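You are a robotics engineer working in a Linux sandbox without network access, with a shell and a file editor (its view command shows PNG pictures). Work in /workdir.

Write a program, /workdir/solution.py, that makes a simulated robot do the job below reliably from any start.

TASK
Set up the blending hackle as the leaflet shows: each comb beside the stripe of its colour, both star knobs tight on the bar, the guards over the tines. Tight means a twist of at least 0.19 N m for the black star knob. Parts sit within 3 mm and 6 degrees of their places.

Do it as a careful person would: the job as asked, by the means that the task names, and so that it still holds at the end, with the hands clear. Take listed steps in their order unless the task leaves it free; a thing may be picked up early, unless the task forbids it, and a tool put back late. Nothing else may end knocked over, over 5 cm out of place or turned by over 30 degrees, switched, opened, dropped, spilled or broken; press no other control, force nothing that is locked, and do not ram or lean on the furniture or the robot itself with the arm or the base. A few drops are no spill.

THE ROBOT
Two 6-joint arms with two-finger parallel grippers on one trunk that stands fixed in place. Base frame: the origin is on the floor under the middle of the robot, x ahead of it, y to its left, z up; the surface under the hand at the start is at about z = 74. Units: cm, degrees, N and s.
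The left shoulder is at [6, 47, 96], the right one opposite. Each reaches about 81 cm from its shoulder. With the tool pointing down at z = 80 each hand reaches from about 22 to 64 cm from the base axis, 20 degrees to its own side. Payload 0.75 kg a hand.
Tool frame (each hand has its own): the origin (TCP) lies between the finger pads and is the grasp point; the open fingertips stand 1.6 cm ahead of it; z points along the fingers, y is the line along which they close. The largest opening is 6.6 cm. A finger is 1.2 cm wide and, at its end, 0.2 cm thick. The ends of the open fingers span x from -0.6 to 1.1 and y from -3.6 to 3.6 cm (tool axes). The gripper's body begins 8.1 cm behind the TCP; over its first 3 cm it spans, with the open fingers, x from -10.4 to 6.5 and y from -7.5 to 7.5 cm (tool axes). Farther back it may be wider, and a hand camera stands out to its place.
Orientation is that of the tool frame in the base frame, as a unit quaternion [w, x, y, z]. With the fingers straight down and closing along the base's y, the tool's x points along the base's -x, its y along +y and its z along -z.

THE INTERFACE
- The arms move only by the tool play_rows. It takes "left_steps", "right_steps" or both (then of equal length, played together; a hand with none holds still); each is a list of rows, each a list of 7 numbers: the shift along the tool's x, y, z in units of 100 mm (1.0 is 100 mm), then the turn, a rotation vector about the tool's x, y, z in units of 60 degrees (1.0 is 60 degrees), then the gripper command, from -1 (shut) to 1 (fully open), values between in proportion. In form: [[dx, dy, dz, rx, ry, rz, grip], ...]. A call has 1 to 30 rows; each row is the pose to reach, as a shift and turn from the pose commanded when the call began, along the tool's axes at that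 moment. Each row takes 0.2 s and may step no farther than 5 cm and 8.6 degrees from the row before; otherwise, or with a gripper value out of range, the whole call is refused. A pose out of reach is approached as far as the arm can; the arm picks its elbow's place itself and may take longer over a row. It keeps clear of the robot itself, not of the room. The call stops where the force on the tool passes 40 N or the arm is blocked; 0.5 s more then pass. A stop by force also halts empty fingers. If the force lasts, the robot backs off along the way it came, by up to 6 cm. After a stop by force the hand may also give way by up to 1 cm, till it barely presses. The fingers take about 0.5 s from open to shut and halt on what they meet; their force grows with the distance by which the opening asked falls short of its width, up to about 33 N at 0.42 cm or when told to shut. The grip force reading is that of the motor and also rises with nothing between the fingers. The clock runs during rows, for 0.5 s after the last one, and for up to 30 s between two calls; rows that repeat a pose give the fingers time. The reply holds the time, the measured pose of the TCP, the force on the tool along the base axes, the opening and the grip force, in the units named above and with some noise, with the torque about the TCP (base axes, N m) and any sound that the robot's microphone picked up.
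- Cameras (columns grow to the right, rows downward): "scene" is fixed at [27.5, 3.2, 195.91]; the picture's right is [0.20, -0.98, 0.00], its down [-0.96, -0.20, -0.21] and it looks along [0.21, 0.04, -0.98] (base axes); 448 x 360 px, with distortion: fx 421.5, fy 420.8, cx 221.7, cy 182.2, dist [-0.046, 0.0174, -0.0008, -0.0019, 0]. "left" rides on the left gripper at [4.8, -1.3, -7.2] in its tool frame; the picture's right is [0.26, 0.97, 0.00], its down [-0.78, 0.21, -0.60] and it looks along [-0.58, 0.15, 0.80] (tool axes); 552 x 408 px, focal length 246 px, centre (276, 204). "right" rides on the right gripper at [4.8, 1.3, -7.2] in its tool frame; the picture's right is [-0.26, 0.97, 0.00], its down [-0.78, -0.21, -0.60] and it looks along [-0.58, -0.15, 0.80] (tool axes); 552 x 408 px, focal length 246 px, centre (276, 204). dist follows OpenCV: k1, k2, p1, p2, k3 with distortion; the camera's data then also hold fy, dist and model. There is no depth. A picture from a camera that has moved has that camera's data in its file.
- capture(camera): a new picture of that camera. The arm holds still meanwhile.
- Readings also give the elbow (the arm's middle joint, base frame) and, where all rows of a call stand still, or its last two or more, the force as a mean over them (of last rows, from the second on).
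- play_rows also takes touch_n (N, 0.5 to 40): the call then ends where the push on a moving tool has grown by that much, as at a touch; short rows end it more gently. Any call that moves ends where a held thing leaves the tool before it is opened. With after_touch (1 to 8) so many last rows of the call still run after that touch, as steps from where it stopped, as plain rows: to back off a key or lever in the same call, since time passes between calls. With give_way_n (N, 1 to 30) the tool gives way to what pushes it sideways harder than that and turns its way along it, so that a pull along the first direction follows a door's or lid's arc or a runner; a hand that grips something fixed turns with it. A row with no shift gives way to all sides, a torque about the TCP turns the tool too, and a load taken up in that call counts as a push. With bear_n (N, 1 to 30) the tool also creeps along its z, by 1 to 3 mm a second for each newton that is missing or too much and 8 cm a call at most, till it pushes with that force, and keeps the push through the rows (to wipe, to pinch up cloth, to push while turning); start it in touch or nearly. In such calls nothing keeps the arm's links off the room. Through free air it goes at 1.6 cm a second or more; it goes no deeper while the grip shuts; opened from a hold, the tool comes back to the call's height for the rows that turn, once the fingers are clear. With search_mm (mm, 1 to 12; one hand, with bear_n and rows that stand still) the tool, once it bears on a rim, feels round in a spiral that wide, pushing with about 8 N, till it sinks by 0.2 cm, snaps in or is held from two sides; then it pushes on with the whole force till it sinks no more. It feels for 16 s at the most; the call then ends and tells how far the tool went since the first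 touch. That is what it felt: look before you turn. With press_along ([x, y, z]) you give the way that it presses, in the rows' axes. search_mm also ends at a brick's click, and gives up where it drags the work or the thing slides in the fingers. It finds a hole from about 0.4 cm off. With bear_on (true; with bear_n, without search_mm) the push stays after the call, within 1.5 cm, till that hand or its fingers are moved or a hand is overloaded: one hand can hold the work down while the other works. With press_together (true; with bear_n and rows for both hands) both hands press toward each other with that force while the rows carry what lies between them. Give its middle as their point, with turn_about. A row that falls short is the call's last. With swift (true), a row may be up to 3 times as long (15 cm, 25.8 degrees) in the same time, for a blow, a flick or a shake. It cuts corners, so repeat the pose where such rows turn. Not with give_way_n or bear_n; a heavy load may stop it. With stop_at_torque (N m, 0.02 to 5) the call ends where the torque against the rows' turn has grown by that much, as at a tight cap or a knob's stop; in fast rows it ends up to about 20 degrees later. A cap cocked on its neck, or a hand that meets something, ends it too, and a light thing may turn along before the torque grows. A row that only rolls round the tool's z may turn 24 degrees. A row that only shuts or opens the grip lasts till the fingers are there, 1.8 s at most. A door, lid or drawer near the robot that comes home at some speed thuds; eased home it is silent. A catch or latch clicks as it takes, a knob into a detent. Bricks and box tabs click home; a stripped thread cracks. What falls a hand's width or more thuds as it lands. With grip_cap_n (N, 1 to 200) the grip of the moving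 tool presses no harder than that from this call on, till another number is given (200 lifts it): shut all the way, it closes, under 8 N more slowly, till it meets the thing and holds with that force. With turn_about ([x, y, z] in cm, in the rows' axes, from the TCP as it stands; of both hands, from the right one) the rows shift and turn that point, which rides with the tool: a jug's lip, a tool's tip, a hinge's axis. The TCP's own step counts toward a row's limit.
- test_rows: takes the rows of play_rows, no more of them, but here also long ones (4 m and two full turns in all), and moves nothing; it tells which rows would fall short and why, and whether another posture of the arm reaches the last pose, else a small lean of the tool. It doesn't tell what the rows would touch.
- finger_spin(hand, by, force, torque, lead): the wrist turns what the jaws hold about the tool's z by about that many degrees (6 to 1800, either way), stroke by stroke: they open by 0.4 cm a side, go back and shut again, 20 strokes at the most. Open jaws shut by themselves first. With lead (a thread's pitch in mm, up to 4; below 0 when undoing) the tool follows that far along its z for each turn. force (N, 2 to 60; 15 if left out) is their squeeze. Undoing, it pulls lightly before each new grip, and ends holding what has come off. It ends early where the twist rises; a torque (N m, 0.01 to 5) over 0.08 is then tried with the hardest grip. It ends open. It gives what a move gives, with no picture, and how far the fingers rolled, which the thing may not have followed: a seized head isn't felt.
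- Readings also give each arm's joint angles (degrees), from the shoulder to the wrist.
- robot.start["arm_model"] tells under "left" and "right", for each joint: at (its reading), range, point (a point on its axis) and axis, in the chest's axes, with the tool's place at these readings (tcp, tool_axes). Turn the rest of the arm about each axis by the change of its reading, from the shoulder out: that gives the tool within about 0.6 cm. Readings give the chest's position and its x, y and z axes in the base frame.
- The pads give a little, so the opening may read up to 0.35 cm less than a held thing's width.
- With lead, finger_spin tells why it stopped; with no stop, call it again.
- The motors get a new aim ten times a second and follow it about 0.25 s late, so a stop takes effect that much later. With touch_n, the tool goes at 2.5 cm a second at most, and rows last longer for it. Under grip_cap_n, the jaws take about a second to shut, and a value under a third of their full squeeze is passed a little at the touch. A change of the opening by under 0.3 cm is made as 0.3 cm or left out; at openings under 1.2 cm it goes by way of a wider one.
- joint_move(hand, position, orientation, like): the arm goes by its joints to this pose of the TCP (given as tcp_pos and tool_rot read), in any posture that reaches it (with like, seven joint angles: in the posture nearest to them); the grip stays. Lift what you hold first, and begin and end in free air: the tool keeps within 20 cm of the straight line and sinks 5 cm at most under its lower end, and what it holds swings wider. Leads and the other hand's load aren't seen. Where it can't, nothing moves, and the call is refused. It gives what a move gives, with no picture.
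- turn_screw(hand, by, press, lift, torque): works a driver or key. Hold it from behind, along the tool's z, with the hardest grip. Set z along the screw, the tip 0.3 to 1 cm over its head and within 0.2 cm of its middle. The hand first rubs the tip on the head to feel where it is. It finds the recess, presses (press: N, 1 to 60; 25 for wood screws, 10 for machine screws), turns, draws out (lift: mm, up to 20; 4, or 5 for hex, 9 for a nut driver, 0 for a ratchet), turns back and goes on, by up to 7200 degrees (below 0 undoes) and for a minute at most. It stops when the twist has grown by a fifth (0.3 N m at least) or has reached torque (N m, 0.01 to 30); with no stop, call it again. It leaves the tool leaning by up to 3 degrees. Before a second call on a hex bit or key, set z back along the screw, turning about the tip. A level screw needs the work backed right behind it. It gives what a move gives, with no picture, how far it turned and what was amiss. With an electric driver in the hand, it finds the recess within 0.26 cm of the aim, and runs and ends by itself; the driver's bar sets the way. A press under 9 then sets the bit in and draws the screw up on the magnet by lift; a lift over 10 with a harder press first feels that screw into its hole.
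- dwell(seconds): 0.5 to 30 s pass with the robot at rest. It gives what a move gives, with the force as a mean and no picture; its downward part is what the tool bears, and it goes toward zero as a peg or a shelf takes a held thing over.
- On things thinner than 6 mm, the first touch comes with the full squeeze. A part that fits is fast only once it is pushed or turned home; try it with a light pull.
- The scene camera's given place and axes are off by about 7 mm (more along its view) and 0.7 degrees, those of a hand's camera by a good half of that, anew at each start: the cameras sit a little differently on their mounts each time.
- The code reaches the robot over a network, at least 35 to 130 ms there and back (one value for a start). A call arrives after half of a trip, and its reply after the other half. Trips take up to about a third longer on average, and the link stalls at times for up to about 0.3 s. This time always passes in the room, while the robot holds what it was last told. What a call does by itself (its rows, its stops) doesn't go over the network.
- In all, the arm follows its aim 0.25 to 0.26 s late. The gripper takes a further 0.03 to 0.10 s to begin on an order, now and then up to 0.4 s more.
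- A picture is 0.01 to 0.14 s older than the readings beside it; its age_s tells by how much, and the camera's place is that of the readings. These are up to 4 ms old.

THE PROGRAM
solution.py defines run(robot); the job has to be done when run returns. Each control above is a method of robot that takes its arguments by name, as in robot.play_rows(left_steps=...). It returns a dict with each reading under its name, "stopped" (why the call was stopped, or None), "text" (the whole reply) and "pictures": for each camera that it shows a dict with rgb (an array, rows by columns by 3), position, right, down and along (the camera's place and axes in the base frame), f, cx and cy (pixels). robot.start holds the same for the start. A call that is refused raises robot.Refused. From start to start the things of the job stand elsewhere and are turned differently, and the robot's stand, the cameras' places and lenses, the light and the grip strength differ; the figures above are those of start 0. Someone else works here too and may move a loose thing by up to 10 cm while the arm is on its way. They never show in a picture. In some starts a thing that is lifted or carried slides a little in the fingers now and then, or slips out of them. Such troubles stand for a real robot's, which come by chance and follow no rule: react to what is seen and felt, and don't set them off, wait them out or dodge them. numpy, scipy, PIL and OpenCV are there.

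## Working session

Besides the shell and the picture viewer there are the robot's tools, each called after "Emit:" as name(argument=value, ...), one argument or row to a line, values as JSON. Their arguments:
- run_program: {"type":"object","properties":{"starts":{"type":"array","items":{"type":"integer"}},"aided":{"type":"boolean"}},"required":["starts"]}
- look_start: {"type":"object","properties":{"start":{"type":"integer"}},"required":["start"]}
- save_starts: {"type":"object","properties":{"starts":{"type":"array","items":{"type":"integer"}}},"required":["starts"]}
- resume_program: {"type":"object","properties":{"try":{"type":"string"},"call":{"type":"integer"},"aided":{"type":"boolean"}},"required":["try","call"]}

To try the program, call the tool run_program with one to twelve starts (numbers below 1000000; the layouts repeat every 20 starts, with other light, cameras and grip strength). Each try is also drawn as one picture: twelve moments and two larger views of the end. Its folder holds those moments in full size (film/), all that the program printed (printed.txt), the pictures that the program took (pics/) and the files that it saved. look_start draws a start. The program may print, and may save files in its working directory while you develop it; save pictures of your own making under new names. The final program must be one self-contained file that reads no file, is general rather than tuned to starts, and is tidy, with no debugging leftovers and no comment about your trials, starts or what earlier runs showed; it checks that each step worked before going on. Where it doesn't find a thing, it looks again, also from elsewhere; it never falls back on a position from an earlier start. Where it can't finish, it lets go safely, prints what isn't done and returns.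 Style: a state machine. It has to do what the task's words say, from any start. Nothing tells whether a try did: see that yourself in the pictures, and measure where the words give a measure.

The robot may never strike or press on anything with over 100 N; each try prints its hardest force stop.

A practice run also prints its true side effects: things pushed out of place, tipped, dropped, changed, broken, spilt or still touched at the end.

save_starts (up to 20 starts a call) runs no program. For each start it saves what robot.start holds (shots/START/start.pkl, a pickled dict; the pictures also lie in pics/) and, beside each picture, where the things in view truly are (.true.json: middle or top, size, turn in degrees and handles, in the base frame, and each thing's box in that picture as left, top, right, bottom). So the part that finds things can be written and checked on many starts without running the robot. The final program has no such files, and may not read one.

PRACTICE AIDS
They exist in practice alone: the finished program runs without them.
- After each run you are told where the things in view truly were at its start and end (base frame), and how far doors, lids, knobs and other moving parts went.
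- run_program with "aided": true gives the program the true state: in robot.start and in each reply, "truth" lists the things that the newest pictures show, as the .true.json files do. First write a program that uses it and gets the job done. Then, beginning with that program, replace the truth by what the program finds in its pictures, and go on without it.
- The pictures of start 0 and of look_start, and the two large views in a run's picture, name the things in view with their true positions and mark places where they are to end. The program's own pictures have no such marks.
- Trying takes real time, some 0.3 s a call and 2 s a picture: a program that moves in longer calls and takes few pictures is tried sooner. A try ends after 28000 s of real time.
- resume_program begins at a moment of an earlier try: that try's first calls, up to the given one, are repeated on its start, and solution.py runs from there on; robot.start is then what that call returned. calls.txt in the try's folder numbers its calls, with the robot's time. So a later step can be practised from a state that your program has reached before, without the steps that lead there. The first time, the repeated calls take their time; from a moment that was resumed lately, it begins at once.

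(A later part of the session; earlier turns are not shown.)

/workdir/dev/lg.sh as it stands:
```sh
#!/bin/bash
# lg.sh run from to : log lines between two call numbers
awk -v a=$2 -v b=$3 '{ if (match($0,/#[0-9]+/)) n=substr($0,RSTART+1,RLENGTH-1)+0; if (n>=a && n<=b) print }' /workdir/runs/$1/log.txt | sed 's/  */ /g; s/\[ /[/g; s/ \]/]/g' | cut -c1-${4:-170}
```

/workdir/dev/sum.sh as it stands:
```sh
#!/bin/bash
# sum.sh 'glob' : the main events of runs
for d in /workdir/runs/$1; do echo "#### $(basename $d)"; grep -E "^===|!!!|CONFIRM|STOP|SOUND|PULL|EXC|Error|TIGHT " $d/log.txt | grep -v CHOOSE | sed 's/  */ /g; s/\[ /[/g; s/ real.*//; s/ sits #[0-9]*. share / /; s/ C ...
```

Emit:
run_program(
  starts=[0,1,5,9],
)

```text
start 0: the program ran to its end; ended at 389 s after 242 calls; force stops 0; side effects: hackle comb6 is still touched; picture: runs/022_start0/film.png
truly, at the start (base frame, cm): hackle block middle [55.4, -0.4, 76.8], turned -6.0 degrees; fine blue comb middle [67.7, 37.7, 79.2], turned 63.0 degrees; fine blue comb middle [56.2, 35.3, 79.2], turned 127.0 degrees; fine blue comb middle [43.9, 28.5, 79.2], turned -96.0 degrees; fine blue comb middle [65.0, 26.8, 79.2], turned -91.0 degrees; coarse red comb middle [62.3, 35.0, 79.2], turned -95.0 degrees; coarse red comb middle [49.0, 38.6, 79.2], turned -115.0 degrees; coarse red comb middle [49.7, 28.7, 79.2], turned 145.0 degrees; coarse red comb middle [40.4, 36.9, 79.2], turned 72.0 degrees; clamp bar middle [53.8, -22.5, 75.9], turned -8.0 degrees; tine guard middle [53.0, -28.5, 76.6], turned -8.0 degrees; tine guard middle [51.6, -32.9, 76.6], turned -8.0 degrees; black star knob middle [37.7, -40.5, 75.5], turned 33.0 degrees; black star knob middle [43.0, -37.0,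 75.5], turned -30.0 degrees; hackle bar tray middle [52.6, -30.9, 74.6], turned -98.0 degrees
truly, at the end (base frame, cm): hackle block middle [39.5, 1.4, 76.8], turned -94.0 degrees; fine blue comb middle [41.4, 3.5, 81.0], turned -94.0 degrees; fine blue comb middle [41.1, -0.9, 81.0], turned 86.0 degrees; fine blue comb middle [40.7, -5.4, 81.0], turned -94.0 degrees; fine blue comb middle [41.7, 8.0, 81.0], turned -94.0 degrees; coarse red comb middle [62.4, 34.9, 79.2], turned -95.0 degrees; coarse red comb middle [37.7, -0.7, 81.0], turned 86.0 degrees; coarse red comb middle [37.7, -0.7, 91.7], turned 86.0 degrees; coarse red comb middle [37.3, -5.2, 81.0], turned 86.0 degrees; clamp bar middle [53.8, -22.5, 75.9], turned -8.0 degrees; tine guard middle [53.0, -28.5, 76.6], turned -8.0 degrees; tine guard middle [51.6, -32.9, 76.6], turned -8.0 degrees; black star knob middle [37.7, -40.5, 75.5], turned 33.0 degrees; black star knob middle [43.0, -37.0, 75.5], turned -30.0 degrees; hackle bar tray middle [52.6, -30.9, 74.6], turned -98.0 degrees
comb: the red comb does not sit in its place
comb: the red comb is not seen in the fingers

start 1: the program ran to its end; ended at 1311 s after 712 calls; force stops 0; side effects: none; picture: runs/022_start1/film.png
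truly, at the start (base frame, cm): hackle block middle [45.2, 0.8, 76.8], turned -137.0 degrees; fine blue comb middle [54.6, 41.1, 79.2], turned 21.0 degrees; fine blue comb middle [48.9, 32.5, 79.2], turned -44.0 degrees; fine blue comb middle [30.5, 27.4, 79.2], turned -58.0 degrees; fine blue comb middle [56.2, 25.0, 79.2], turned 85.0 degrees; coarse red comb middle [54.5, 36.6, 79.2], turned -12.0 degrees; coarse red comb middle [39.3, 40.9, 79.2], turned -106.0 degrees; coarse red comb middle [36.6, 25.2, 79.2], turned 107.0 degrees; coarse red comb middle [30.2, 37.0, 79.2], turned 38.0 degrees; clamp bar middle [43.7, -24.5, 75.9], turned -7.0 degrees; tine guard middle [43.0, -30.5, 76.6], turned -7.0 degrees; tine guard middle [42.4, -36.0, 76.6], turned -7.0 degrees; black star knob middle [33.6, -38.9, 75.5], turned 44.0 degrees; black star knob middle [38.3, -41.3, 75.5], turned 30.0 degrees; hackle comb tray middle [43.2, 33.7, 74.6], turned -86.0 degrees; hackle bar tray middle [42.7, -33.0, 74.6], turned -97.0 degrees
truly, at the end (base frame, cm): hackle block middle [36.4, 1.6, 76.8], turned -105.0 degrees; fine blue comb middle [38.7, 3.3, 81.0], turned -106.0 degrees; fine blue comb middle [37.5, -1.1, 81.0], turned -105.0 degrees; fine blue comb middle [36.3, -5.4, 81.0], turned -105.0 degrees; fine blue comb middle [39.9, 7.6, 81.0], turned 75.0 degrees; coarse red comb middle [36.6, 8.5, 81.0], turned -106.0 degrees; coarse red comb middle [35.4, 4.2, 81.0], turned 75.0 degrees; clamp bar middle [36.5, 1.5, 78.2], turned 75.0 degrees; tine guard middle [34.9, 2.1, 85.0], turned 74.0 degrees; tine guard middle [38.1, 1.3, 85.0], turned 75.0 degrees; black star knob middle [39.7, 13.3, 79.7], turned -38.0 degrees; black star knob middle [33.2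, -10.2, 79.7], turned 34.0 degrees; hackle bar tray middle [42.7, -33.0, 74.6], turned -97.0 degrees; hackle comb tray middle [43.2, 33.7, 74.6], turned -86.0 degrees
knob: the knob does not go into its place
The hackle is set up.

start 5: the program ran to its end; ended at 485 s after 353 calls; force stops 0; side effects: hackle bar is still touched; picture: runs/022_start5/film.png
truly, at the start (base frame, cm): hackle block middle [53.7, -2.6, 76.8], turned -175.0 degrees; fine blue comb middle [58.6, 42.0, 79.2], turned -163.0 degrees; fine blue comb middle [52.6, 32.1, 79.2], turned 109.0 degrees; fine blue comb middle [36.8, 24.7, 79.2], turned 14.0 degrees; fine blue comb middle [60.8, 23.5, 79.2], turned -12.0 degrees; coarse red comb middle [62.0, 33.9, 79.2], turned -103.0 degrees; coarse red comb middle [49.7, 40.6, 79.2], turned -96.0 degrees; coarse red comb middle [47.3, 25.8, 79.2], turned -100.0 degrees; coarse red comb middle [43.7, 30.0, 79.2], turned -63.0 degrees; clamp bar middle [48.3, -27.7, 75.9], turned -1.0 degrees; tine guard middle [48.2, -33.7, 76.6], turned -1.0 degrees; tine guard middle [48.1, -39.2, 76.6], turned -1.0 degrees; black star knob middle [35.0, -40.8, 75.5], turned 125.0 degrees; black star knob middle [43.9, -43.1, 75.5], turned 34.0 degrees
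truly, at the end (base frame, cm): hackle block middle [40.3, -0.7, 76.8], turned -97.0 degrees; fine blue comb middle [42.8, 1.3, 81.1], turned 83.0 degrees; fine blue comb middle [42.2, -3.2, 81.1], turned 83.0 degrees; fine blue comb middle [41.6, -7.7, 81.1], turned -97.0 degrees; fine blue comb middle [43.4, 5.7, 81.1], turned -97.0 degrees; coarse red comb middle [39.5, 6.2, 81.0], turned -97.0 degrees; coarse red comb middle [38.4, -2.7, 81.0], turned -97.0 degrees; coarse red comb middle [38.9, 1.8, 81.0], turned -97.0 degrees; coarse red comb middle [37.9, -7.1, 81.0], turned -97.0 degrees; clamp bar middle [40.6, -1.6, 80.3], turned 83.0 degrees; tine guard middle [48.2, -33.7, 76.6], turned -1.0 degrees; tine guard middle [48.1, -39.2, 76.6], turned -1.0 degrees; black star knob middle [35.0, -40.8, 75.5], turned 125.0 degrees; hackle comb tray middle [48.5, 33.2, 74.6], turned -99.0 degrees; hackle bar tray middle [48.2, -36.2, 74.6], turned -91.0 degrees; hackle leaflet middle [83.7, -6.4, 87.3], turned -84.0 degrees
comb: the blue comb is not seen in the fingers
bar: the block is not where it was

start 9: the program ran to its end; ended at 471 s after 297 calls; force stops 0; side effects: hackle bar is still touched; picture: runs/022_start9/film.png
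truly, at the start (base frame, cm): hackle block middle [42.4, 4.4, 76.8], turned -8.0 degrees; fine blue comb middle [57.4, 44.5, 79.2], turned 150.0 degrees; fine blue comb middle [47.4, 32.8, 79.2], turned -142.0 degrees; fine blue comb middle [29.3, 29.2, 79.2], turned 79.0 degrees; fine blue comb middle [50.3, 25.8, 79.2], turned -39.0 degrees; coarse red comb middle [53.2, 34.0, 79.2], turned 57.0 degrees; coarse red comb middle [46.4, 45.1, 79.2], turned 14.0 degrees; coarse red comb middle [35.2, 25.4, 79.2], turned -9.0 degrees; coarse red comb middle [32.4, 41.4, 79.2], turned -87.0 degrees; clamp bar middle [40.0, -25.2, 75.9], turned 0.0 degrees; tine guard middle [46.5, -32.8, 76.6], turned -2.0 degrees; tine guard middle [46.3, -38.3, 76.6], turned -2.0 degrees; black star knob middle [33.4, -44.2, 75.5], turned -69.0 degrees; black star knob middle [41.6, -42.9, 75.5], turned -32.0 degrees; hackle comb tray middle [43.9, 34.8, 74.6], turned -87.0 degrees; hackle bar tray middle [46.5, -35.3, 74.6], turned -92.0 degrees
truly, at the end (base frame, cm): hackle block middle [35.9, -3.0, 76.8], turned -68.0 degrees; fine blue comb middle [34.9, 3.8, 81.0], turned 112.0 degrees; fine blue comb middle [38.3, -4.5, 81.0], turned 112.0 degrees; fine blue comb middle [40.0, -8.7, 81.0], turned 112.0 degrees; fine blue comb middle [36.6, -0.4, 81.0], turned -68.0 degrees; coarse red comb middle [31.8, 2.7, 81.0], turned -69.0 degrees; coarse red comb middle [33.4, -1.6, 81.0], turned -69.0 degrees; coarse red comb middle [35.2, -5.7, 81.0], turned -68.0 degrees; coarse red comb middle [36.8, -10.0, 81.0], turned -68.0 degrees; clamp bar middle [35.9, -3.1, 78.3], turned 112.0 degrees; tine guard middle [46.5, -32.8, 76.6], turned -2.0 degrees; tine guard middle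 [46.3, -38.3, 76.6], turned -2.0 degrees; black star knob middle [33.4, -44.2, 75.5], turned -69.0 degrees; black star knob middle [41.6, -42.9, 75.5], turned -32.0 degrees; hackle bar tray middle [46.5, -35.3, 74.6], turned -92.0 degrees; hackle comb tray middle [43.9, 34.8, 74.6], turned -87.0 degrees
bar: the right hand can't reach there
bar: the block is not where it was
```

```bash
cd /workdir && dev/sum.sh '022_*'
```

```text
#### 022_start0
|CALIBRATE #0 t0 |SURVEY #0 t0 |TOW #16 t23  [1. -1. 105. 16.] lean 12 gone 15.6 |TOW #36 t64  [1. -1. 180. 2.] lean 0 gone 1.9 |TOW #48 t83  [1. 1. 225. 12.] lean 40 gone 13.0 |TOW #65 t112  [1. -1. 45. 4.] lean 0 gone 3.5 |TOW #79 t134  [-1. 1. 210. 10.] lean 6 gone 9.7 |TOW #95 t163 |COMB #95 t163  0.88 n 38 True |COMB #115 t195  1.00 n 20 True |COMB #134 t222  0.96 n 24 True |COMB #154 t254  0.90 n 27 True |COMB #173 t280  0.91 n 20 True |COMB #192 t307  0.33 n 1 False !!! comb: the red comb does not sit in its place |RECOVER #216 t342 |SURVEY #216 t342 |COMB #232 t365 !!! comb: the red comb is not seen in the fingers |RECOVER #242 t388 
#### 022_start1
|CALIBRATE #0 t0 |SURVEY #0 t0 |TOW #16 t22  [1. -1. 165. 14.] lean 16 gone 13.7 |TOW #37 t63 |COMB #37 t63  0.91 n 42 True |COMB #56 t90  0.93 n 28 True |COMB #79 t122  0.91 n 31 True |COMB #103 t157  0.91 n 31 True |COMB #122 t183  0.85 n 17 True |COMB #144 t216  0.96 n 25 True |COMB #163 t243  0.93 n 27 True |COMB #182 t267  0.97 n 28 True |BAR #201 t295 |BAR #214 t320  0.81 n 88 True |KNOB #249 t354 |KNOB #263 t385 |KNOB #275 t410 |TIGHTEN #293 t438 #413 STOP play_rows {'stop_at_torque': 0.3} clock: 741.3 |KNOB #421 t762 |KNOB #434 t788 !!! knob: the knob does not go into its place |RECOVER #480 t836 |SURVEY #485 t845 |KNOB #501 t868 |TIGHTEN #545 t926 #663 STOP play_rows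 {'stop_at_torque': 0.3} clock: 1226.2 |GUARD #671 t1252  0.94 n 149 True |GUARD #690 t1279  0.86 n 108 True |INSPECT #711 t1307 |FINISH #711 t1307 !!! The hackle is set up. 
#### 022_start5
|CALIBRATE #0 t0 |SURVEY #0 t0 |TOW #16 t22  [-1. 1. 255. 12.] lean 2 gone 11.9 |TOW #34 t61  [-1. -1. 135. 14.] lean 42 gone 13.5 |TOW #52 t91  [1. -1. 150. 10.] lean 12 gone 10.1 |TOW #69 t123 |COMB #69 t123  0.88 n 43 True |COMB #88 t152  0.97 n 30 True |COMB #122 t190 !!! comb: the blue comb is not seen in the fingers |RECOVER #131 t207 |SURVEY #136 t217 |COMB #152 t239  0.93 n 14 True |COMB #174 t276  0.88 n 23 True |COMB #213 t319  0.93 n 28 True |COMB #234 t346  1.00 n 12 True |COMB #257 t375  1.00 n 12 True |COMB #276 t399  1.00 n 21 True |BAR #309 t435 |BAR #322 t458 !!! bar: the block is not where it was |RECOVER #353 t485 
#### 022_start9
|CALIBRATE #0 t0 |SURVEY #0 t0 |TOW #16 t22  [1. -1. 90. 6.] lean 0 gone 6.2 |TOW #31 t57  [1. 1. 225. 10.] lean 26 gone 10.1 |TOW #47 t86  [-1. 1. 240. 12.] lean 8 gone 11.8 |TOW #65 t122 |COMB #65 t122  0.96 n 53 True |COMB #85 t155  0.82 n 40 True |COMB #108 t186  0.87 n 45 True |COMB #127 t212  0.86 n 38 True |COMB #146 t241  0.93 n 51 True |COMB #166 t271  0.87 n 47 True |COMB #185 t297  0.89 n 48 True |COMB #204 t326  0.85 n 45 True |BAR #223 t355 !!! bar: the right hand can't reach there |RECOVER #234 t377 |SURVEY #240 t389 |BAR #256 t413 |BAR #270 t446 !!! bar: the block is not where it was |RECOVER #297 t470 
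```

View /workdir/runs/022_start1/film.png

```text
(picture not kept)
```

```bash
cd /workdir && dev/lg.sh 022_start1 214 296 150 | grep -v "grip\|CHOOSE"
```

```text
 #214 t320 r rows 5 tip [47.17 -2.23 77.71] miss [0.05 0.01 0.02] lean 11 w 3.64 F [-0.8, -1.3, -4.8] 
=== BAR #214 t320 real 284
 #215 t325 r rows 14 tip [43.38 -13.72 78.88] miss [0.14 0.19 0.26] lean 22 w 3.95 F [0.9, 1.4, 3.6] 
 #215 t325 l rows 21 tip [51.15 9.64 78.63] miss [0.09 0.25 0.08] lean 22 w 3.95 F [2.5, -1.2, 2.6] 
 sight #216r share 0.94 n 169 bar [47.09 -2.42 75.] yaw 72 tilt 1 off [-0.16 0.01 -0.17 1.01 -0.67 0.21]
 sight #217l share 0.86 n 153 bar [46.98 -3.08 75.25] yaw 71 tilt 1 off [-0.82 -0.09 0.08 -0.76 0.94 -0.15]
 #219 t329 r rows 7 tip [43.65 -12.73 74.23] miss [-0.09 -0.26 0.08] lean 22 w 3.64 F [-8.6, -7.0, 6.3] 
 #219 t329 l rows 8 tip [50.28 7.15 74.26] miss [-0.1 0.21 -0.03] lean 23 w 3.69 F [-14.5, 11.4, 5.8] 
 #221 t332 r rows 5 tip [43.91 -12.59 76.88] miss [0.09 0.11 -0.31] lean 23 w 2.26 F [6.1, 4.7, -8.7] 
 #221 t332 l rows 5 tip [50.31 7.3 76.9] miss [0.01 0.14 -0.34] lean 23 w 2.26 F [15.6, -9.6, -4.2] 
 see_held #222r share 0.73 n 141 bar moved [0.01 0.04 0.05 -1.52 0.39 0.29]
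 see_held #223l share 0.85 n 159 bar moved [0.08 -0.1 -0.07 0.67 -0.42 0.4]
 #224 t335 l rows 12 tip [40.13 10.98 88.11] miss [-0.21 -0.26 -0.08] lean 22 w 2.26 F [10.3, -8.4, -1.9] 
 #224 t335 r rows 12 tip [33.37 -8.97 88.26] miss [-0.01 0.14 0.09] lean 22 w 2.26 F [4.6, 6.5, -4.4] 
 see_held #225l share 0.85 n 160 bar moved [0.1 -0.04 -0.07 0.82 -0.41 0.12]
 see_block #225l share 0.99 n 144 [36.91 1.09 77.6] yaw -109 tilt 0 surprise 0 resid [0.02 0. -0.01 0.12 -0. 0.14]
 see_held #226r share 0.76 n 142 bar moved [0.03 0.02 -0.08 -0.75 -0.22 0.24]
 see_block #226r share 1.00 n 132 [36.88 1.15 77.6] yaw -109 tilt 0 surprise 1 resid [-0.04 -0.01 -0.04 0.25 0.16 0.03]
 aim #226r MISS [-0.18 -0.22 10.13] [-0.04 -0.05 10.12]
 #227 t338 l rows 7 tip [40.37 11.09 81.26] miss [0.06 -0.11 0.18] lean 22 w 2.26 F [0.5, -1.7, 2.3] 
 #227 t338 r rows 7 tip [33.36 -8.95 81.44] miss [-0. 0.11 0.19] lean 22 w 2.26 F [0.9, 2.0, 3.7] 
 see_held #228l share 0.86 n 161 bar moved [0.1 -0.04 0.01 0.79 -0.03 0.09]
 see_block #228l share 0.95 n 101 [36.88 1.13 77.6] yaw -109 tilt 0 surprise 0 resid [0.04 0.03 0.04 -0.08 -0.07 0.12]
 see_held #229r share 0.84 n 156 bar moved [0.03 0.03 0.05 -0.63 -0.85 0.28]
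 see_block #229r share 0.99 n 108 [36.91 1.14 77.6] yaw -109 tilt 0 surprise 0 resid [-0.03 0.02 -0. -0.15 0.17 0.08]
 aim #229r MISS [0.07 -0.12 3.24] [-0.07 0.11 3.29]
 #230 t339 l rows 3 tip [40.24 11.02 80.49] miss [-0.07 -0.18 0.07] lean 22 w 2.26 F [-0.4, -1.1, 2.6] 
 #230 t339 r rows 3 tip [33.28 -9.13 80.59] miss [-0.14 -0.03 0.02] lean 21 w 2.26 F [-2.7, -2.6, 1.4] 
 see_held #231l share 0.82 n 155 bar moved [0.11 -0.03 0.09 0.8 0.32 0.08]
 see_block #231l share 1.00 n 104 [36.91 1.12 77.6] yaw -109 tilt 0 surprise 0 resid [0.02 0.01 0.04 -0.06 -0.04 0.03]
 see_held #232r share 0.82 n 152 bar moved [0.02 0.01 0.2 -0.73 -1.68 0.18]
 see_block #232r share 0.98 n 110 [36.91 1.12 77.6] yaw -109 tilt 0 surprise 0 resid [-0.01 0.02 -0.02 0.03 0.03 -0.06]
 aim #232r MISS [-0.1 -0.2 2.49] [-0.13 -0.01 2.41]
 #233 t341 l rows 2 tip [40.27 11.06 80.36] miss [-0.07 -0.15 -0.04] lean 22 w 2.26 F [2.4, -3.6, 1.3] 
 #233 t341 r rows 3 tip [33.31 -9.09 80.61] miss [-0.09 0.03 0.02] lean 20 w 2.26 F [-3.1, -3.7, -0.1] 
 see_held #234l share 0.81 n 151 bar moved [0.12 -0.02 0.24 0.8 1.09 -0.01]
 see_block #234l share 0.98 n 100 [36.91 1.11 77.6] yaw -109 tilt 0 surprise 0 resid [0.03 0.01 0.05 -0.08 -0.11 0.04]
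 see_held #235r share 0.77 n 144 bar moved [0. 0.02 0.42 -1.16 -2.89 0.17]
 see_block #235r share 0.97 n 113 [36.91 1.11 77.6] yaw -109 tilt 0 surprise 0 resid [-0.01 0.01 -0.01 0.06 0.02 -0.06]
 aim #235r MISS [-0.07 -0.13 2.35] [-0.07 0.04 2.41]
 #236 t342 l rows 2 tip [40.14 11.17 80.25] miss [-0.21 -0.02 -0.15] lean 21 w 2.26 F [-7.1, 3.4, -0.4] 
 #236 t342 r rows 3 tip [33.28 -9.03 80.58] miss [-0.1 0.11 -0.03] lean 19 w 2.26 F [-5.9, -4.4, 0.2] 
 see_held #237l share 0.89 n 166 bar moved [0.13 -0.03 0.3 0.93 1.53 0.01]
 see_block #237l share 1.00 n 101 [36.91 1.1 77.6] yaw -109 tilt 0 surprise 0 resid [0.02 0.01 -0.02 -0.26 0.14 0.02]
 see_held #238r share 0.75 n 140 bar moved [-0.01 -0.01 0.63 -0.58 -4.12 0.04]
 see_block #238r share 0.97 n 112 [36.9 1.1 77.6] yaw -109 tilt 0 surprise 0 resid [-0.02 0.01 -0.03 0.22 0.04 -0.11]
 aim #238r MISS [-0.2 -0.03 2.26] [-0.1 0.13 2.38]
 #239 t344 l rows 2 tip [40.23 11.2 80.31] miss [-0.1 0. -0.08] lean 20 w 2.26 F [2.0, -3.8, -6.9] 
 #239 t344 r rows 3 tip [33.34 -9.03 80.63] miss [-0.03 0.12 0.02] lean 18 w 2.26 F [-5.8, -4.6, -0.2] 
 see_held #240l share 0.80 n 150 bar moved [0.14 -0.02 0.47 0.74 2.27 0.]
 see_block #240l share 0.98 n 98 [36.89 1.09 77.6] yaw -109 tilt 0 surprise 0 resid [0.02 -0.02 0.01 -0.12 -0.17 0.05]
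 see_held #241r share 0.82 n 154 bar moved [-0.01 0.03 0.8 -0.53 -5.22 0.31]
 see_block #241r share 0.98 n 109 [36.88 1.1 77.6] yaw -109 tilt 0 surprise 0 resid [-0.01 -0. -0.03 0.11 -0.01 -0.09]
 aim #241r MISS [-0.07 -0.01 2.37] [0.02 0.16 2.38]
 #242 t346 l rows 2 tip [40.16 11.09 80.36] miss [-0.13 -0.11 0.02] lean 20 w 2.26 F [-8.1, 4.3, 0.6] 
 #242 t346 r rows 3 tip [33.27 -9.14 80.61] miss [-0.05 0.04 -0.05] lean 17 w 2.26 F [-5.0, -4.7, 0.0] 
 #243 t348 l rows 8 tip [40.39 11.1 77.95] miss [0.09 -0.09 0.21] lean 20 w 2.26 F [-0.4, -2.8, 7.6] push [0.94 -1.01 -0.81] twist 0.01
 #243 t348 r rows 8 tip [33.47 -9.13 78.22] miss [0.15 0.05 0.16] lean 17 w 2.26 F [1.5, 2.0, 2.9] push [2.45 3.96 -5.65] twist 0.13
 see_block #244l share 0.87 n 72 [36.89 1.09 77.6] yaw -109 tilt 0 surprise 0 resid [-0.01 0.01 0.04 -0.45 -0.04 -0.04]
 see_block #245r share 0.86 n 74 [36.9 1.1 77.6] yaw -109 tilt 0 surprise 1 resid [-0.02 0.01 0.08 -1.02 0.45 0.26]
 aim #245r MISS [0.06 -0.11 -0.03] [0.1 0.03 -0.04]
 #247 t352 l rows 5 tip [40.72 11.46 81.35] miss [0.34 0.37 -0.1] lean 19 w 3.64 F [1.3, -2.1, -5.0] 
 #247 t352 r rows 5 tip [33.6 -9.55 81.52] miss [0.07 -0.34 -0.19] lean 16 w 3.64 F [-0.9, -0.7, -5.9] 
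 #248 t354 r rows 9 tip [27.21 -18.32 88.27] miss [0.13 0.08 0.18] lean 16 w 3.64 F [5.0, 7.3, -1.1] 
 see_block #249r share 0.96 n 236 [36.91 1.09 77.6] yaw -109 tilt 0 surprise 0 resid [0.04 0. 0.06 -0.16 0.13 0.01]
 sits #249r share 0.81 n 88 CONFIRM bar True [-0.02 -0.08 0.01 -0.03 -0.08 0.01]
=== KNOB #249 t354 real 321
 #250 t360 l rows 20 tip [29.13 34.92 106.17] miss [0.13 -0.08 0.17] lean 10 w 3.64 F [5.2, -3.2, 3.1] 
 #251 t363 r rows 13 tip [32.73 -40.41 79.95] miss [0.12 -0.02 0.1] lean 25 w 4.06 F [2.2, 0.8, 4.0] 
 sight #252r share 0.62 n 56 knob [33.47 -38.88 76.49] yaw 103 tilt 0 off [-0.13 -0.17 -0.03 -0.48 -0.15 54.65]
 #254 t368 r rows 8 tip [33.61 -38.9 75.82] miss [0.14 -0.03 0.08] lean 25 w 4.06 F [1.6, 0.0, 2.0] 
 #256 t371 r rows 6 tip [33.66 -38.94 78.63] miss [-0.03 -0.08 -0.19] lean 25 w 2.47 F [1.2, 0.8, -5.6] 
 see_held #257r share 0.54 n 61 knob moved [-0.02 0.01 0.02 0.96 1.82 1.]
 #259 t379 r rows 31 tip [47.94 0.54 76.53] miss [-0.25 -0.06 -0.08] lean 27 w 2.47 F [0.9, 0.2, 3.8] 
 see_held #260r share 0.79 n 87 knob moved [0.02 -0.01 -0.03 0.19 1.65 -1.31]
 #261 t381 r rows 4 tip [47.94 0.82 75.4] miss [-0.2 0.25 0.39] lean 27 w 2.47 F [-10.8, -10.0, 7.4] push [1.03 0.41 -1.75] twist 0.03
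 #263 t385 r rows 5 tip [48.09 0.98 78.92] miss [0.06 0.05 -0.03] lean 28 w 3.87 F [6.9, 6.7, -5.7] 
=== KNOB #263 t385 real 345
 #264 t391 r rows 23 tip [37.01 -42.66 79.69] miss [-0.05 0.1 0.24] lean 26 w 3.87 F [2.1, -0.7, 4.1] 
 sight #265r share 0.85 n 82 knob [38.23 -41.23 76.41] yaw -32 tilt 1 off [0. -0.04 0.26 -1.5 0.43 -8.8]
 #267 t395 r rows 10 tip [37.93 -41.3 75.58] miss [-0.29 -0.06 -0.08] lean 24 w 3.87 F [-1.8, -0.2, 3.6] 
 #269 t398 r rows 6 tip [37.76 -41.17 78.44] miss [-0.18 0.12 -0.15] lean 24 w 2.44 F [-1.1, 1.0, -5.7] 
 see_held #270r share 0.77 n 68 knob moved [-0.01 -0.04 0.03 -0.98 -0.92 -3.4]
 #271 t405 r rows 30 tip [51.14 -2.75 76.56] miss [0.17 -0.09 0.11] lean 26 w 2.44 F [2.4, 2.0, 3.5] 
 see_held #272r share 0.78 n 80 knob moved [-0.01 -0.04 -0.32 -3.26 0.61 -2.13]
 #273 t407 r rows 4 tip [51.49 -2.64 75.51] miss [0.5 0.01 0.37] lean 28 w 2.44 F [4.9, 3.9, 8.9] push [4.57 5.17 -7.99] twist 0.04
 #275 t410 r rows 5 tip [51.39 -2.87 78.57] miss [-0.05 -0.17 -0.38] lean 28 w 3.85 F [0.2, 0.2, -5.5] 
=== KNOB #275 t410 real 366
 #276 t414 r rows 19 tip [28.96 -34.83 106.09] miss [-0.04 0.17 0.09] lean 10 w 3.85 F [4.9, 4.1, 3.6] 
 #277 t419 l rows 19 tip [46.98 1.12 79.58] miss [-0.05 0.15 -0.12] lean 12 w 4.06 F [3.3, -3.2, 3.0] 
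 sight #278l share 0.96 n 85 knob [48. 0.78 75.9] yaw 58 tilt 1 off [0.12 -0.03 -0.14 0.54 0.9 1.5]
 #280 t423 l rows 10 tip [47.84 0.88 74.98] miss [-0.15 0.1 -0.17] lean 11 w 4.06 F [-5.0, 5.5, 3.0] 
 #282 t426 l rows 5 tip [47.9 0.84 77.86] miss [0.05 -0.03 -0.1] lean 11 w 2.52 F [7.5, -9.4, -5.3] 
 see_held #283l share 0.78 n 68 knob moved [0.01 -0.05 -0.14 0.29 -0.4 1.59]
 #284 t432 l rows 22 tip [40.88 12.8 88.88] miss [-0.02 -0.03 0.08] lean 12 w 2.52 F [9.4, -8.0, -1.2] 
 see_held #285l share 0.95 n 83 knob moved [0.01 -0.04 -0.13 0.51 0.5 1.27]
 see_block #285l share 0.99 n 190 [36.91 1.09 77.6] yaw -109 tilt 0 surprise 0 resid [0.01 -0. -0.05 0.24 0.07 0.05]
 aim #285l MISS [-0.02 -0.01 9.13]
 #286 t434 l rows 7 tip [40.96 12.79 81.9] miss [0.08 -0.03 0.15] lean 12 w 2.52 F [1.0, -1.4, 4.0] 
 see_held #287l share 0.87 n 76 knob moved [0.01 -0.04 -0.13 -0.24 -0.53 0.57]
 see_block #287l share 0.98 n 94 [36.91 1.09 77.6] yaw -109 tilt 0 surprise 0 resid [0. -0.01 0.06 -0.14 -0.17 0.01]
 aim #287l MISS [0.11 -0.06 2.1]
 #288 t435 l rows 3 tip [40.75 12.98 81.06] miss [-0.12 0.15 -0.05] lean 12 w 2.52 F [-7.2, 5.2, 1.0] 
 see_held #289l share 0.77 n 67 knob moved [-0. -0.03 -0.11 0.52 -0.46 2.36]
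 see_block #289l share 0.97 n 92 [36.9 1.08 77.6] yaw -109 tilt 0 surprise 1 resid [0.01 -0.02 0.09 -0.32 -0.44 -0.08]
 aim #289l MISS [-0.12 0.19 1.31]
 #290 t437 l rows 3 tip [40.84 12.87 80.95] miss [-0.02 0.08 -0.09] lean 12 w 2.52 F [-8.1, 5.7, 0.3] 
 see_held #291l share 0.79 n 69 knob moved [-0. -0.03 -0.11 0.48 -0.54 2.11]
 see_block #291l share 0.96 n 90 [36.9 1.08 77.6] yaw -109 tilt 0 surprise 0 resid [0. -0. 0.05 -0.23 -0.26 -0.07]
 aim #291l MISS [-0.04 0.08 1.2]
 #292 t438 l rows 4 tip [40.89 12.84 80.41] miss [0.01 0.04 0.15] lean 12 w 2.52 F [0.2, 1.3, 7.1] push [3.4 -3.49 -6.2] twist 0.00
 see_block #293l share 0.99 n 97 [36.9 1.08 77.6] yaw -109 tilt 0 surprise 0 resid [-0. -0. -0. -0.17 -0. 0.03]
 aim #293l MISS [0.02 0.03 0.65]
=== TIGHTEN #293 t438 real 390
 #294 t441 l rows 8 tip [41.02 12.77 80.41] miss [0.19 0.14 -0.14] lean 12 w 2.52 F [-8.8, 7.2, -0.2] push [-3.78 3.01 3.1] twist 0.11
 #295 t445 l rows 13 tip [40.98 12.62 80.63] miss [0.16 -0.02 0.08] lean 12 w 3.43 F [4.9, -4.9, -4.7] 
 see_block #296l share 0.97 n 153 [36.91 1.08 77.6] yaw -109 tilt 0 surprise 0 resid [0.01 0.02 -0.01 0.1 0.09 0.14]
```

```bash
cd /workdir && dev/lg.sh 022_start1 296 421 150 | grep "push\|STOP" | awk '{print $1,$2,$5,$6,$7,$8,$9,$(NF-4),$(NF-3),$(NF-2),$NF}' | tr '\n' ';'; echo; dev/lg.sh 022_start1 545 671 150 | grep "push\|STOP" | awk '{print $1,$5,$9,$(NF-4),$(NF-3),$(NF-2),$NF}' | tr '\n' ';'; echo; dev/lg.sh 022_start1 434 480 150 | grep -v "grip\|CHOOSE\|see_block"
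```

```text
#298 t450 14 tip [40.8 12.61 80.58] [-0.03 0.12 -0.07] 0.03;#302 t459 14 tip [40.79 12.6 80.51] [0.18 -0.01 0.36] 0.02;#306 t468 14 tip [40.71 12.66 80.51] [1.23 -1.05 -0.45] 0.02;#310 t477 14 tip [40.72 12.75 80.43] [1.03 -1.15 -1.59] 0.07;#314 t486 14 tip [40.51 12.7 80.31] [-2.31 2.74 4.42] 0.10;#318 t497 14 tip [40.44 12.79 80.37] [0.73 -0.49 1.62] 0.01;#322 t506 14 tip [40.46 12.8 80.38] [-1.65 1.67 3.4] 0.00;#326 t518 14 tip [40.44 12.85 80.32] [-0.23 0.14 -0.06] 0.04;#330 t526 13 tip [40.3 12.86 80.44] [-1.28 1.48 3.82] 0.06;#334 t536 14 tip [40.39 12.9 80.3] [-2.77 2.62 5.78] 0.03;#338 t545 14 tip [40.3 12.87 80.32] [-0.76 0.88 2.3] 0.08;#342 t555 14 tip [40.26 12.91 80.32] [-1.07 1.17 1.76] 0.09;#346 t564 14 tip [40.19 13.01 80.24] [0.38 -0.33 1.25] 0.06;#351 t575 14 tip [40.07 13.01 80.2] [-0.66 0.78 3.85] 0.06;#355 t584 13 tip [39.95 12.98 80.27] [-0.35 0.76 4.13] 0.06;#359 t594 14 tip [40.02 13.09 80.22] [-1.39 1.25 3.78] 0.03;#363 t603 14 tip [39.91 13.14 80.22] [1.01 -1.09 0.01] 0.02;#367 t612 13 tip [39.84 13.07 80.14] [-0.58 0.72 1.48] 0.02;#371 t622 14 tip [39.93 13.16 80.08] [-2.93 2.69 5.98] 0.13;#376 t642 45 tip [39.85 13.09 80.12] [-1.38 1.48 1.66] 0.11;#381 t661 45 tip [39.91 13.14 80.05] [-3.03 2.85 5.66] 0.03;#385 t671 14 tip [39.82 13.14 80.1] [-0.16 0.17 1.62] 0.03;#389 t680 13 tip [39.76 13.12 80.01] [-2.14 2.28 4.31] 0.02;#393 t690 14 tip [39.8 13.2 79.95] [-1.9 1.78 4.34] 0.08;#397 t699 14 tip [39.69 13.19 80.] [-1.05 1.22 2.94] 0.10;#401 t708 14 tip [39.59 13.12 80.] [-1.8 2.3 4.31] 0.03;#405 t717 14 tip [39.72 13.21 79.99] [-1.77 1.55 2.85] 0.05;#409 t727 14 tip [39.68 13.25 79.89] [-0.45 0.36 2.35] 0.11;#413 STOP 0.3} clock: 741.3   play_rows {'stop_at_torque': 0.3} 741.3;#413 t741 45 tip [39.62 13.19 79.92] [-0. 0. 0.] 0.14;#418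 t756 46 tip [40.3 13.79 79.73] [-7.2 3.94 5.23] 0.31;
#546 9 80.41] [3.18 3.87 -1.98] 0.02;#550 13 80.49] [-0.37 -0.33 0.43] 0.03;#554 14 80.45] [-0.47 -0.75 1.53] 0.06;#558 14 80.43] [-3.43 -4.78 6.29] 0.01;#562 14 80.43] [-0.98 -1.16 2.07] 0.05;#566 14 80.53] [0.42 0.7 -1.33] 0.06;#570 14 80.42] [-0.46 -0.73 0.92] 0.06;#574 14 80.31] [-1.5 -2.07 3.4] 0.04;#578 14 80.44] [-1.84 -2.44 3.03] 0.07;#582 14 80.42] [-0.93 -1.12 0.93] 0.06;#586 14 80.28] [-1.59 -2.11 3.27] 0.03;#590 14 80.22] [-2.44 -3.41 5.29] 0.05;#594 14 80.31] [-2.47 -3.23 4.15] 0.00;#598 14 80.26] [-0.71 -1.06 2.19] 0.08;#602 14 80.27] [0.37 0.41 -0.02] 0.05;#606 14 80.3] [-0.54 -0.85 1.28] 0.04;#610 14 80.17] [0.85 0.92 -0.15] 0.04;#614 14 80.15] [-1.28 -1.65 2.58] 0.10;#618 14 80.19] [-0.55 -0.72 0.64] 0.07;#622 14 80.18] [-1.16 -1.66 2.3] 0.04;#626 14 80.23] [-1.35 -1.66 1.32] 0.04;#630 14 80.05] [-2.24 -3. 4.49] 0.11;#635 46 80.13] [-0.4 -0.55 0.35] 0.03;#639 14 80.05] [-1.74 -2.48 3.51] 0.06;#643 14 80.02] [-0.97 -1.37 2.54] 0.03;#647 14 80.09] [-2.4 -3.17 3.55] 0.05;#651 14 80.05] [-1.96 -2.5 3.04] 0.07;#655 14 79.96] [1.34 1.76 -1.68] 0.08;#659 14 79.93] [-1.66 -2.1 2.89] 0.23;#663 0.3}  play_rows {'stop_at_torque': 0.3} 1226.2;#663 45 79.94] [0. -0. -0.] 0.09;#668 46 79.74] [-0.11 -0.31 1.82] 0.35;
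 #434 t788 r rows 5 tip [45.48 -4.99 77.75] miss [-0.16 -0.15 -0.47] lean 24 w 3.85 F [0.0, 0.2, -5.8] 
=== KNOB #434 t788 real 816
 #435 t791 r rows 11 tip [45.98 -5.33 80.12] miss [0.38 -0.01 0.53] lean 13 w 3.85 F [2.2, 3.0, 3.6] 
 sight #436r share 0.84 n 76 knob [45.78 -4.33 76.04] yaw -1 tilt 0 off [-0.07 0.09 0.1 -0.43 -0.27 0.33]
 #438 t794 r rows 7 tip [45.43 -4.45 75.06] miss [-0.35 -0.12 -0.22] lean 11 w 3.85 F [-3.2, -4.2, 2.7] 
 #440 t798 r rows 5 tip [45.36 -4.44 77.64] miss [-0.08 0.02 -0.37] lean 11 w 2.44 F [-0.2, 0.3, -5.6] 
 see_held #441r share 0.84 n 83 knob moved [0.02 0.08 -0.1 0.27 -0.51 0.54]
 #442 t801 r rows 13 tip [33.08 -10.58 88.76] miss [0.21 0.01 0.1] lean 11 w 2.44 F [8.0, 9.2, -1.3] 
 see_held #443r share 0.78 n 77 knob moved [0.02 0.09 -0.09 -0.17 -0.81 0.28]
 aim #443r MISS [0.24 -0.07 9.16]
 #444 t803 r rows 8 tip [32.83 -10.45 81.78] miss [-0.02 0.09 0.16] lean 12 w 2.44 F [1.5, 0.3, 4.1] 
 see_held #445r share 0.74 n 70 knob moved [0.02 0.09 -0.4 -2.41 -0.64 0.42]
 aim #445r MISS [-0.05 0.02 1.86]
 #446 t805 r rows 4 tip [32.75 -10.41 81.29] miss [-0.12 0.1 0.06] lean 14 w 2.44 F [6.9, 9.1, -3.8] 
 see_held #447r share 0.73 n 69 knob moved [0.02 0.1 -0.4 -2.32 -0.51 0.72]
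 aim #447r MISS [-0.11 0.1 1.34]
 #448 t806 r rows 2 tip [32.84 -10.52 81.26] miss [-0.02 -0. 0.02] lean 14 w 2.44 F [4.4, 5.8, -4.7] 
 see_held #449r share 0.69 n 66 knob moved [0.02 0.09 -0.39 -2.31 -1.09 -0.81]
 aim #449r MISS [0.01 -0.01 1.34]
 #450 t808 r rows 5 tip [32.91 -10.34 80.88] miss [0.06 0.17 0.46] lean 14 w 2.44 F [-0.8, -0.7, 10.2] push [-0.87 -1.27 0.05] twist 0.02
 aim #451r MISS [0.04 0.2 0.98]
 #452 t810 r rows 3 tip [32.78 -10.66 81.37] miss [-0.11 -0.12 -0.24] lean 14 w 2.44 F [-0.1, -0.2, -6.5] 
 see_held #453r share 0.71 n 67 knob moved [0.02 0.1 -0.4 -2.24 -0.71 0.2]
 aim #453r MISS [-0.09 -0.1 1.44]
 #454 t811 r rows 3 tip [32.89 -10.72 81.25] miss [0.01 -0.16 0.02] lean 13 w 2.44 F [-5.6, -6.7, 2.2] 
 see_held #455r share 0.68 n 65 knob moved [0.03 0.1 -0.41 -2.08 -0.79 -0.57]
 aim #455r MISS [-0. -0.18 1.31]
 #456 t813 r rows 2 tip [32.92 -10.57 81.15] miss [0.04 -0.03 -0.09] lean 13 w 2.44 F [-6.3, -7.7, 0.2] 
 see_held #457r share 0.69 n 65 knob moved [0.03 0.1 -0.4 -2.05 -0.73 -0.39]
 aim #457r MISS [0.05 -0.04 1.24]
 #458 t816 r rows 10 tip [33.07 -10.23 80.88] miss [0.2 0.31 0.47] lean 14 w 2.44 F [0.8, -0.8, 8.7] push [-0.53 -0.77 -3.32] twist 0.01
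 aim #459r MISS [0.19 0.31 0.97]
 #460 t818 r rows 3 tip [32.91 -10.51 81.6] miss [0.01 0.01 -0.02] lean 14 w 2.44 F [0.2, 1.2, -6.3] 
 see_held #461r share 0.72 n 68 knob moved [0.03 0.1 -0.4 -2.19 -0.37 -0.12]
 aim #461r MISS [0.05 0.05 1.67]
 #462 t819 r rows 2 tip [33.01 -10.42 81.48] miss [0.15 0.13 0.24] lean 14 w 2.44 F [0.7, 1.5, 3.4] 
 see_held #463r share 0.79 n 75 knob moved [0.02 0.09 -0.39 -2.42 -0.85 -0.48]
 aim #463r MISS [0.17 0.09 1.57]
 #464 t820 r rows 2 tip [32.87 -10.39 81.28] miss [0.02 0.13 0.07] lean 14 w 2.44 F [-0.8, -0.3, 3.4] 
 see_held #465r share 0.76 n 71 knob moved [0.02 0.1 -0.39 -2.48 -0.72 0.14]
 aim #465r MISS [0. 0.14 1.36]
 #466 t821 r rows 2 tip [32.83 -10.48 81.22] miss [-0.04 0.05 -0.] lean 14 w 2.44 F [6.3, 8.4, -3.3] 
 see_held #467r share 0.71 n 67 knob moved [0.02 0.09 -0.39 -2.51 -0.55 0.78]
 aim #467r MISS [-0.08 0.06 1.31]
 #468 t825 r rows 13 tip [33.02 -10.46 80.91] miss [0.12 0.07 0.5] lean 14 w 2.44 F [-3.8, -5.1, 10.6] push [1.1 1.8 -4.79] twist 0.10
 aim #469r MISS [0.15 0.09 0.98]
 #470 t826 r rows 3 tip [32.74 -10.72 81.36] miss [-0.14 -0.18 -0.28] lean 14 w 2.44 F [0.3, 0.1, -5.5] 
 see_held #471r share 0.71 n 67 knob moved [0.02 0.1 -0.39 -2.6 -0.82 0.05]
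 aim #471r MISS [-0.13 -0.17 1.44]
 #472 t827 r rows 2 tip [32.78 -10.67 81.22] miss [-0.09 -0.11 0.] lean 14 w 2.44 F [-6.0, -6.0, 2.1] 
 see_held #473r share 0.73 n 69 knob moved [0.03 0.1 -0.41 -2.41 -0.32 0.32]
 aim #473r MISS [-0.12 -0.1 1.29]
 #474 t828 r rows 2 tip [32.98 -10.65 81.27] miss [0.1 -0.07 0.03] lean 14 w 2.44 F [1.5, 1.1, -4.7] 
 see_held #475r share 0.77 n 72 knob moved [0.03 0.1 -0.41 -2.03 -0.62 -0.48]
 aim #475r MISS [0.11 -0.11 1.3]
 #476 t830 r rows 3 tip [32.97 -10.57 81.29] miss [0.09 -0.04 0.01] lean 14 w 2.44 F [-6.4, -7.9, 0.4] 
 see_held #477r share 0.71 n 67 knob moved [0.01 0.09 -0.37 -3.11 -1.08 -1.14]
 aim #477r MISS [0.1 -0.05 1.36]
 #478 t834 r rows 17 tip [33.11 -10.26 80.91] miss [0.23 0.28 0.49] lean 15 w 2.44 F [-3.2, -4.3, 9.2] push [0.62 1.01 -5.43] twist 0.01
 aim #479r MISS [0.23 0.25 1.01]
 #480 t836 r rows 3 tip [32.85 -10.44 81.54] miss [-0.04 0.06 -0.06] lean 15 w 2.44 F [0.8, 0.9, -6.4] 
!!! knob: the knob does not go into its place
=== RECOVER #480 t836 real 872
```

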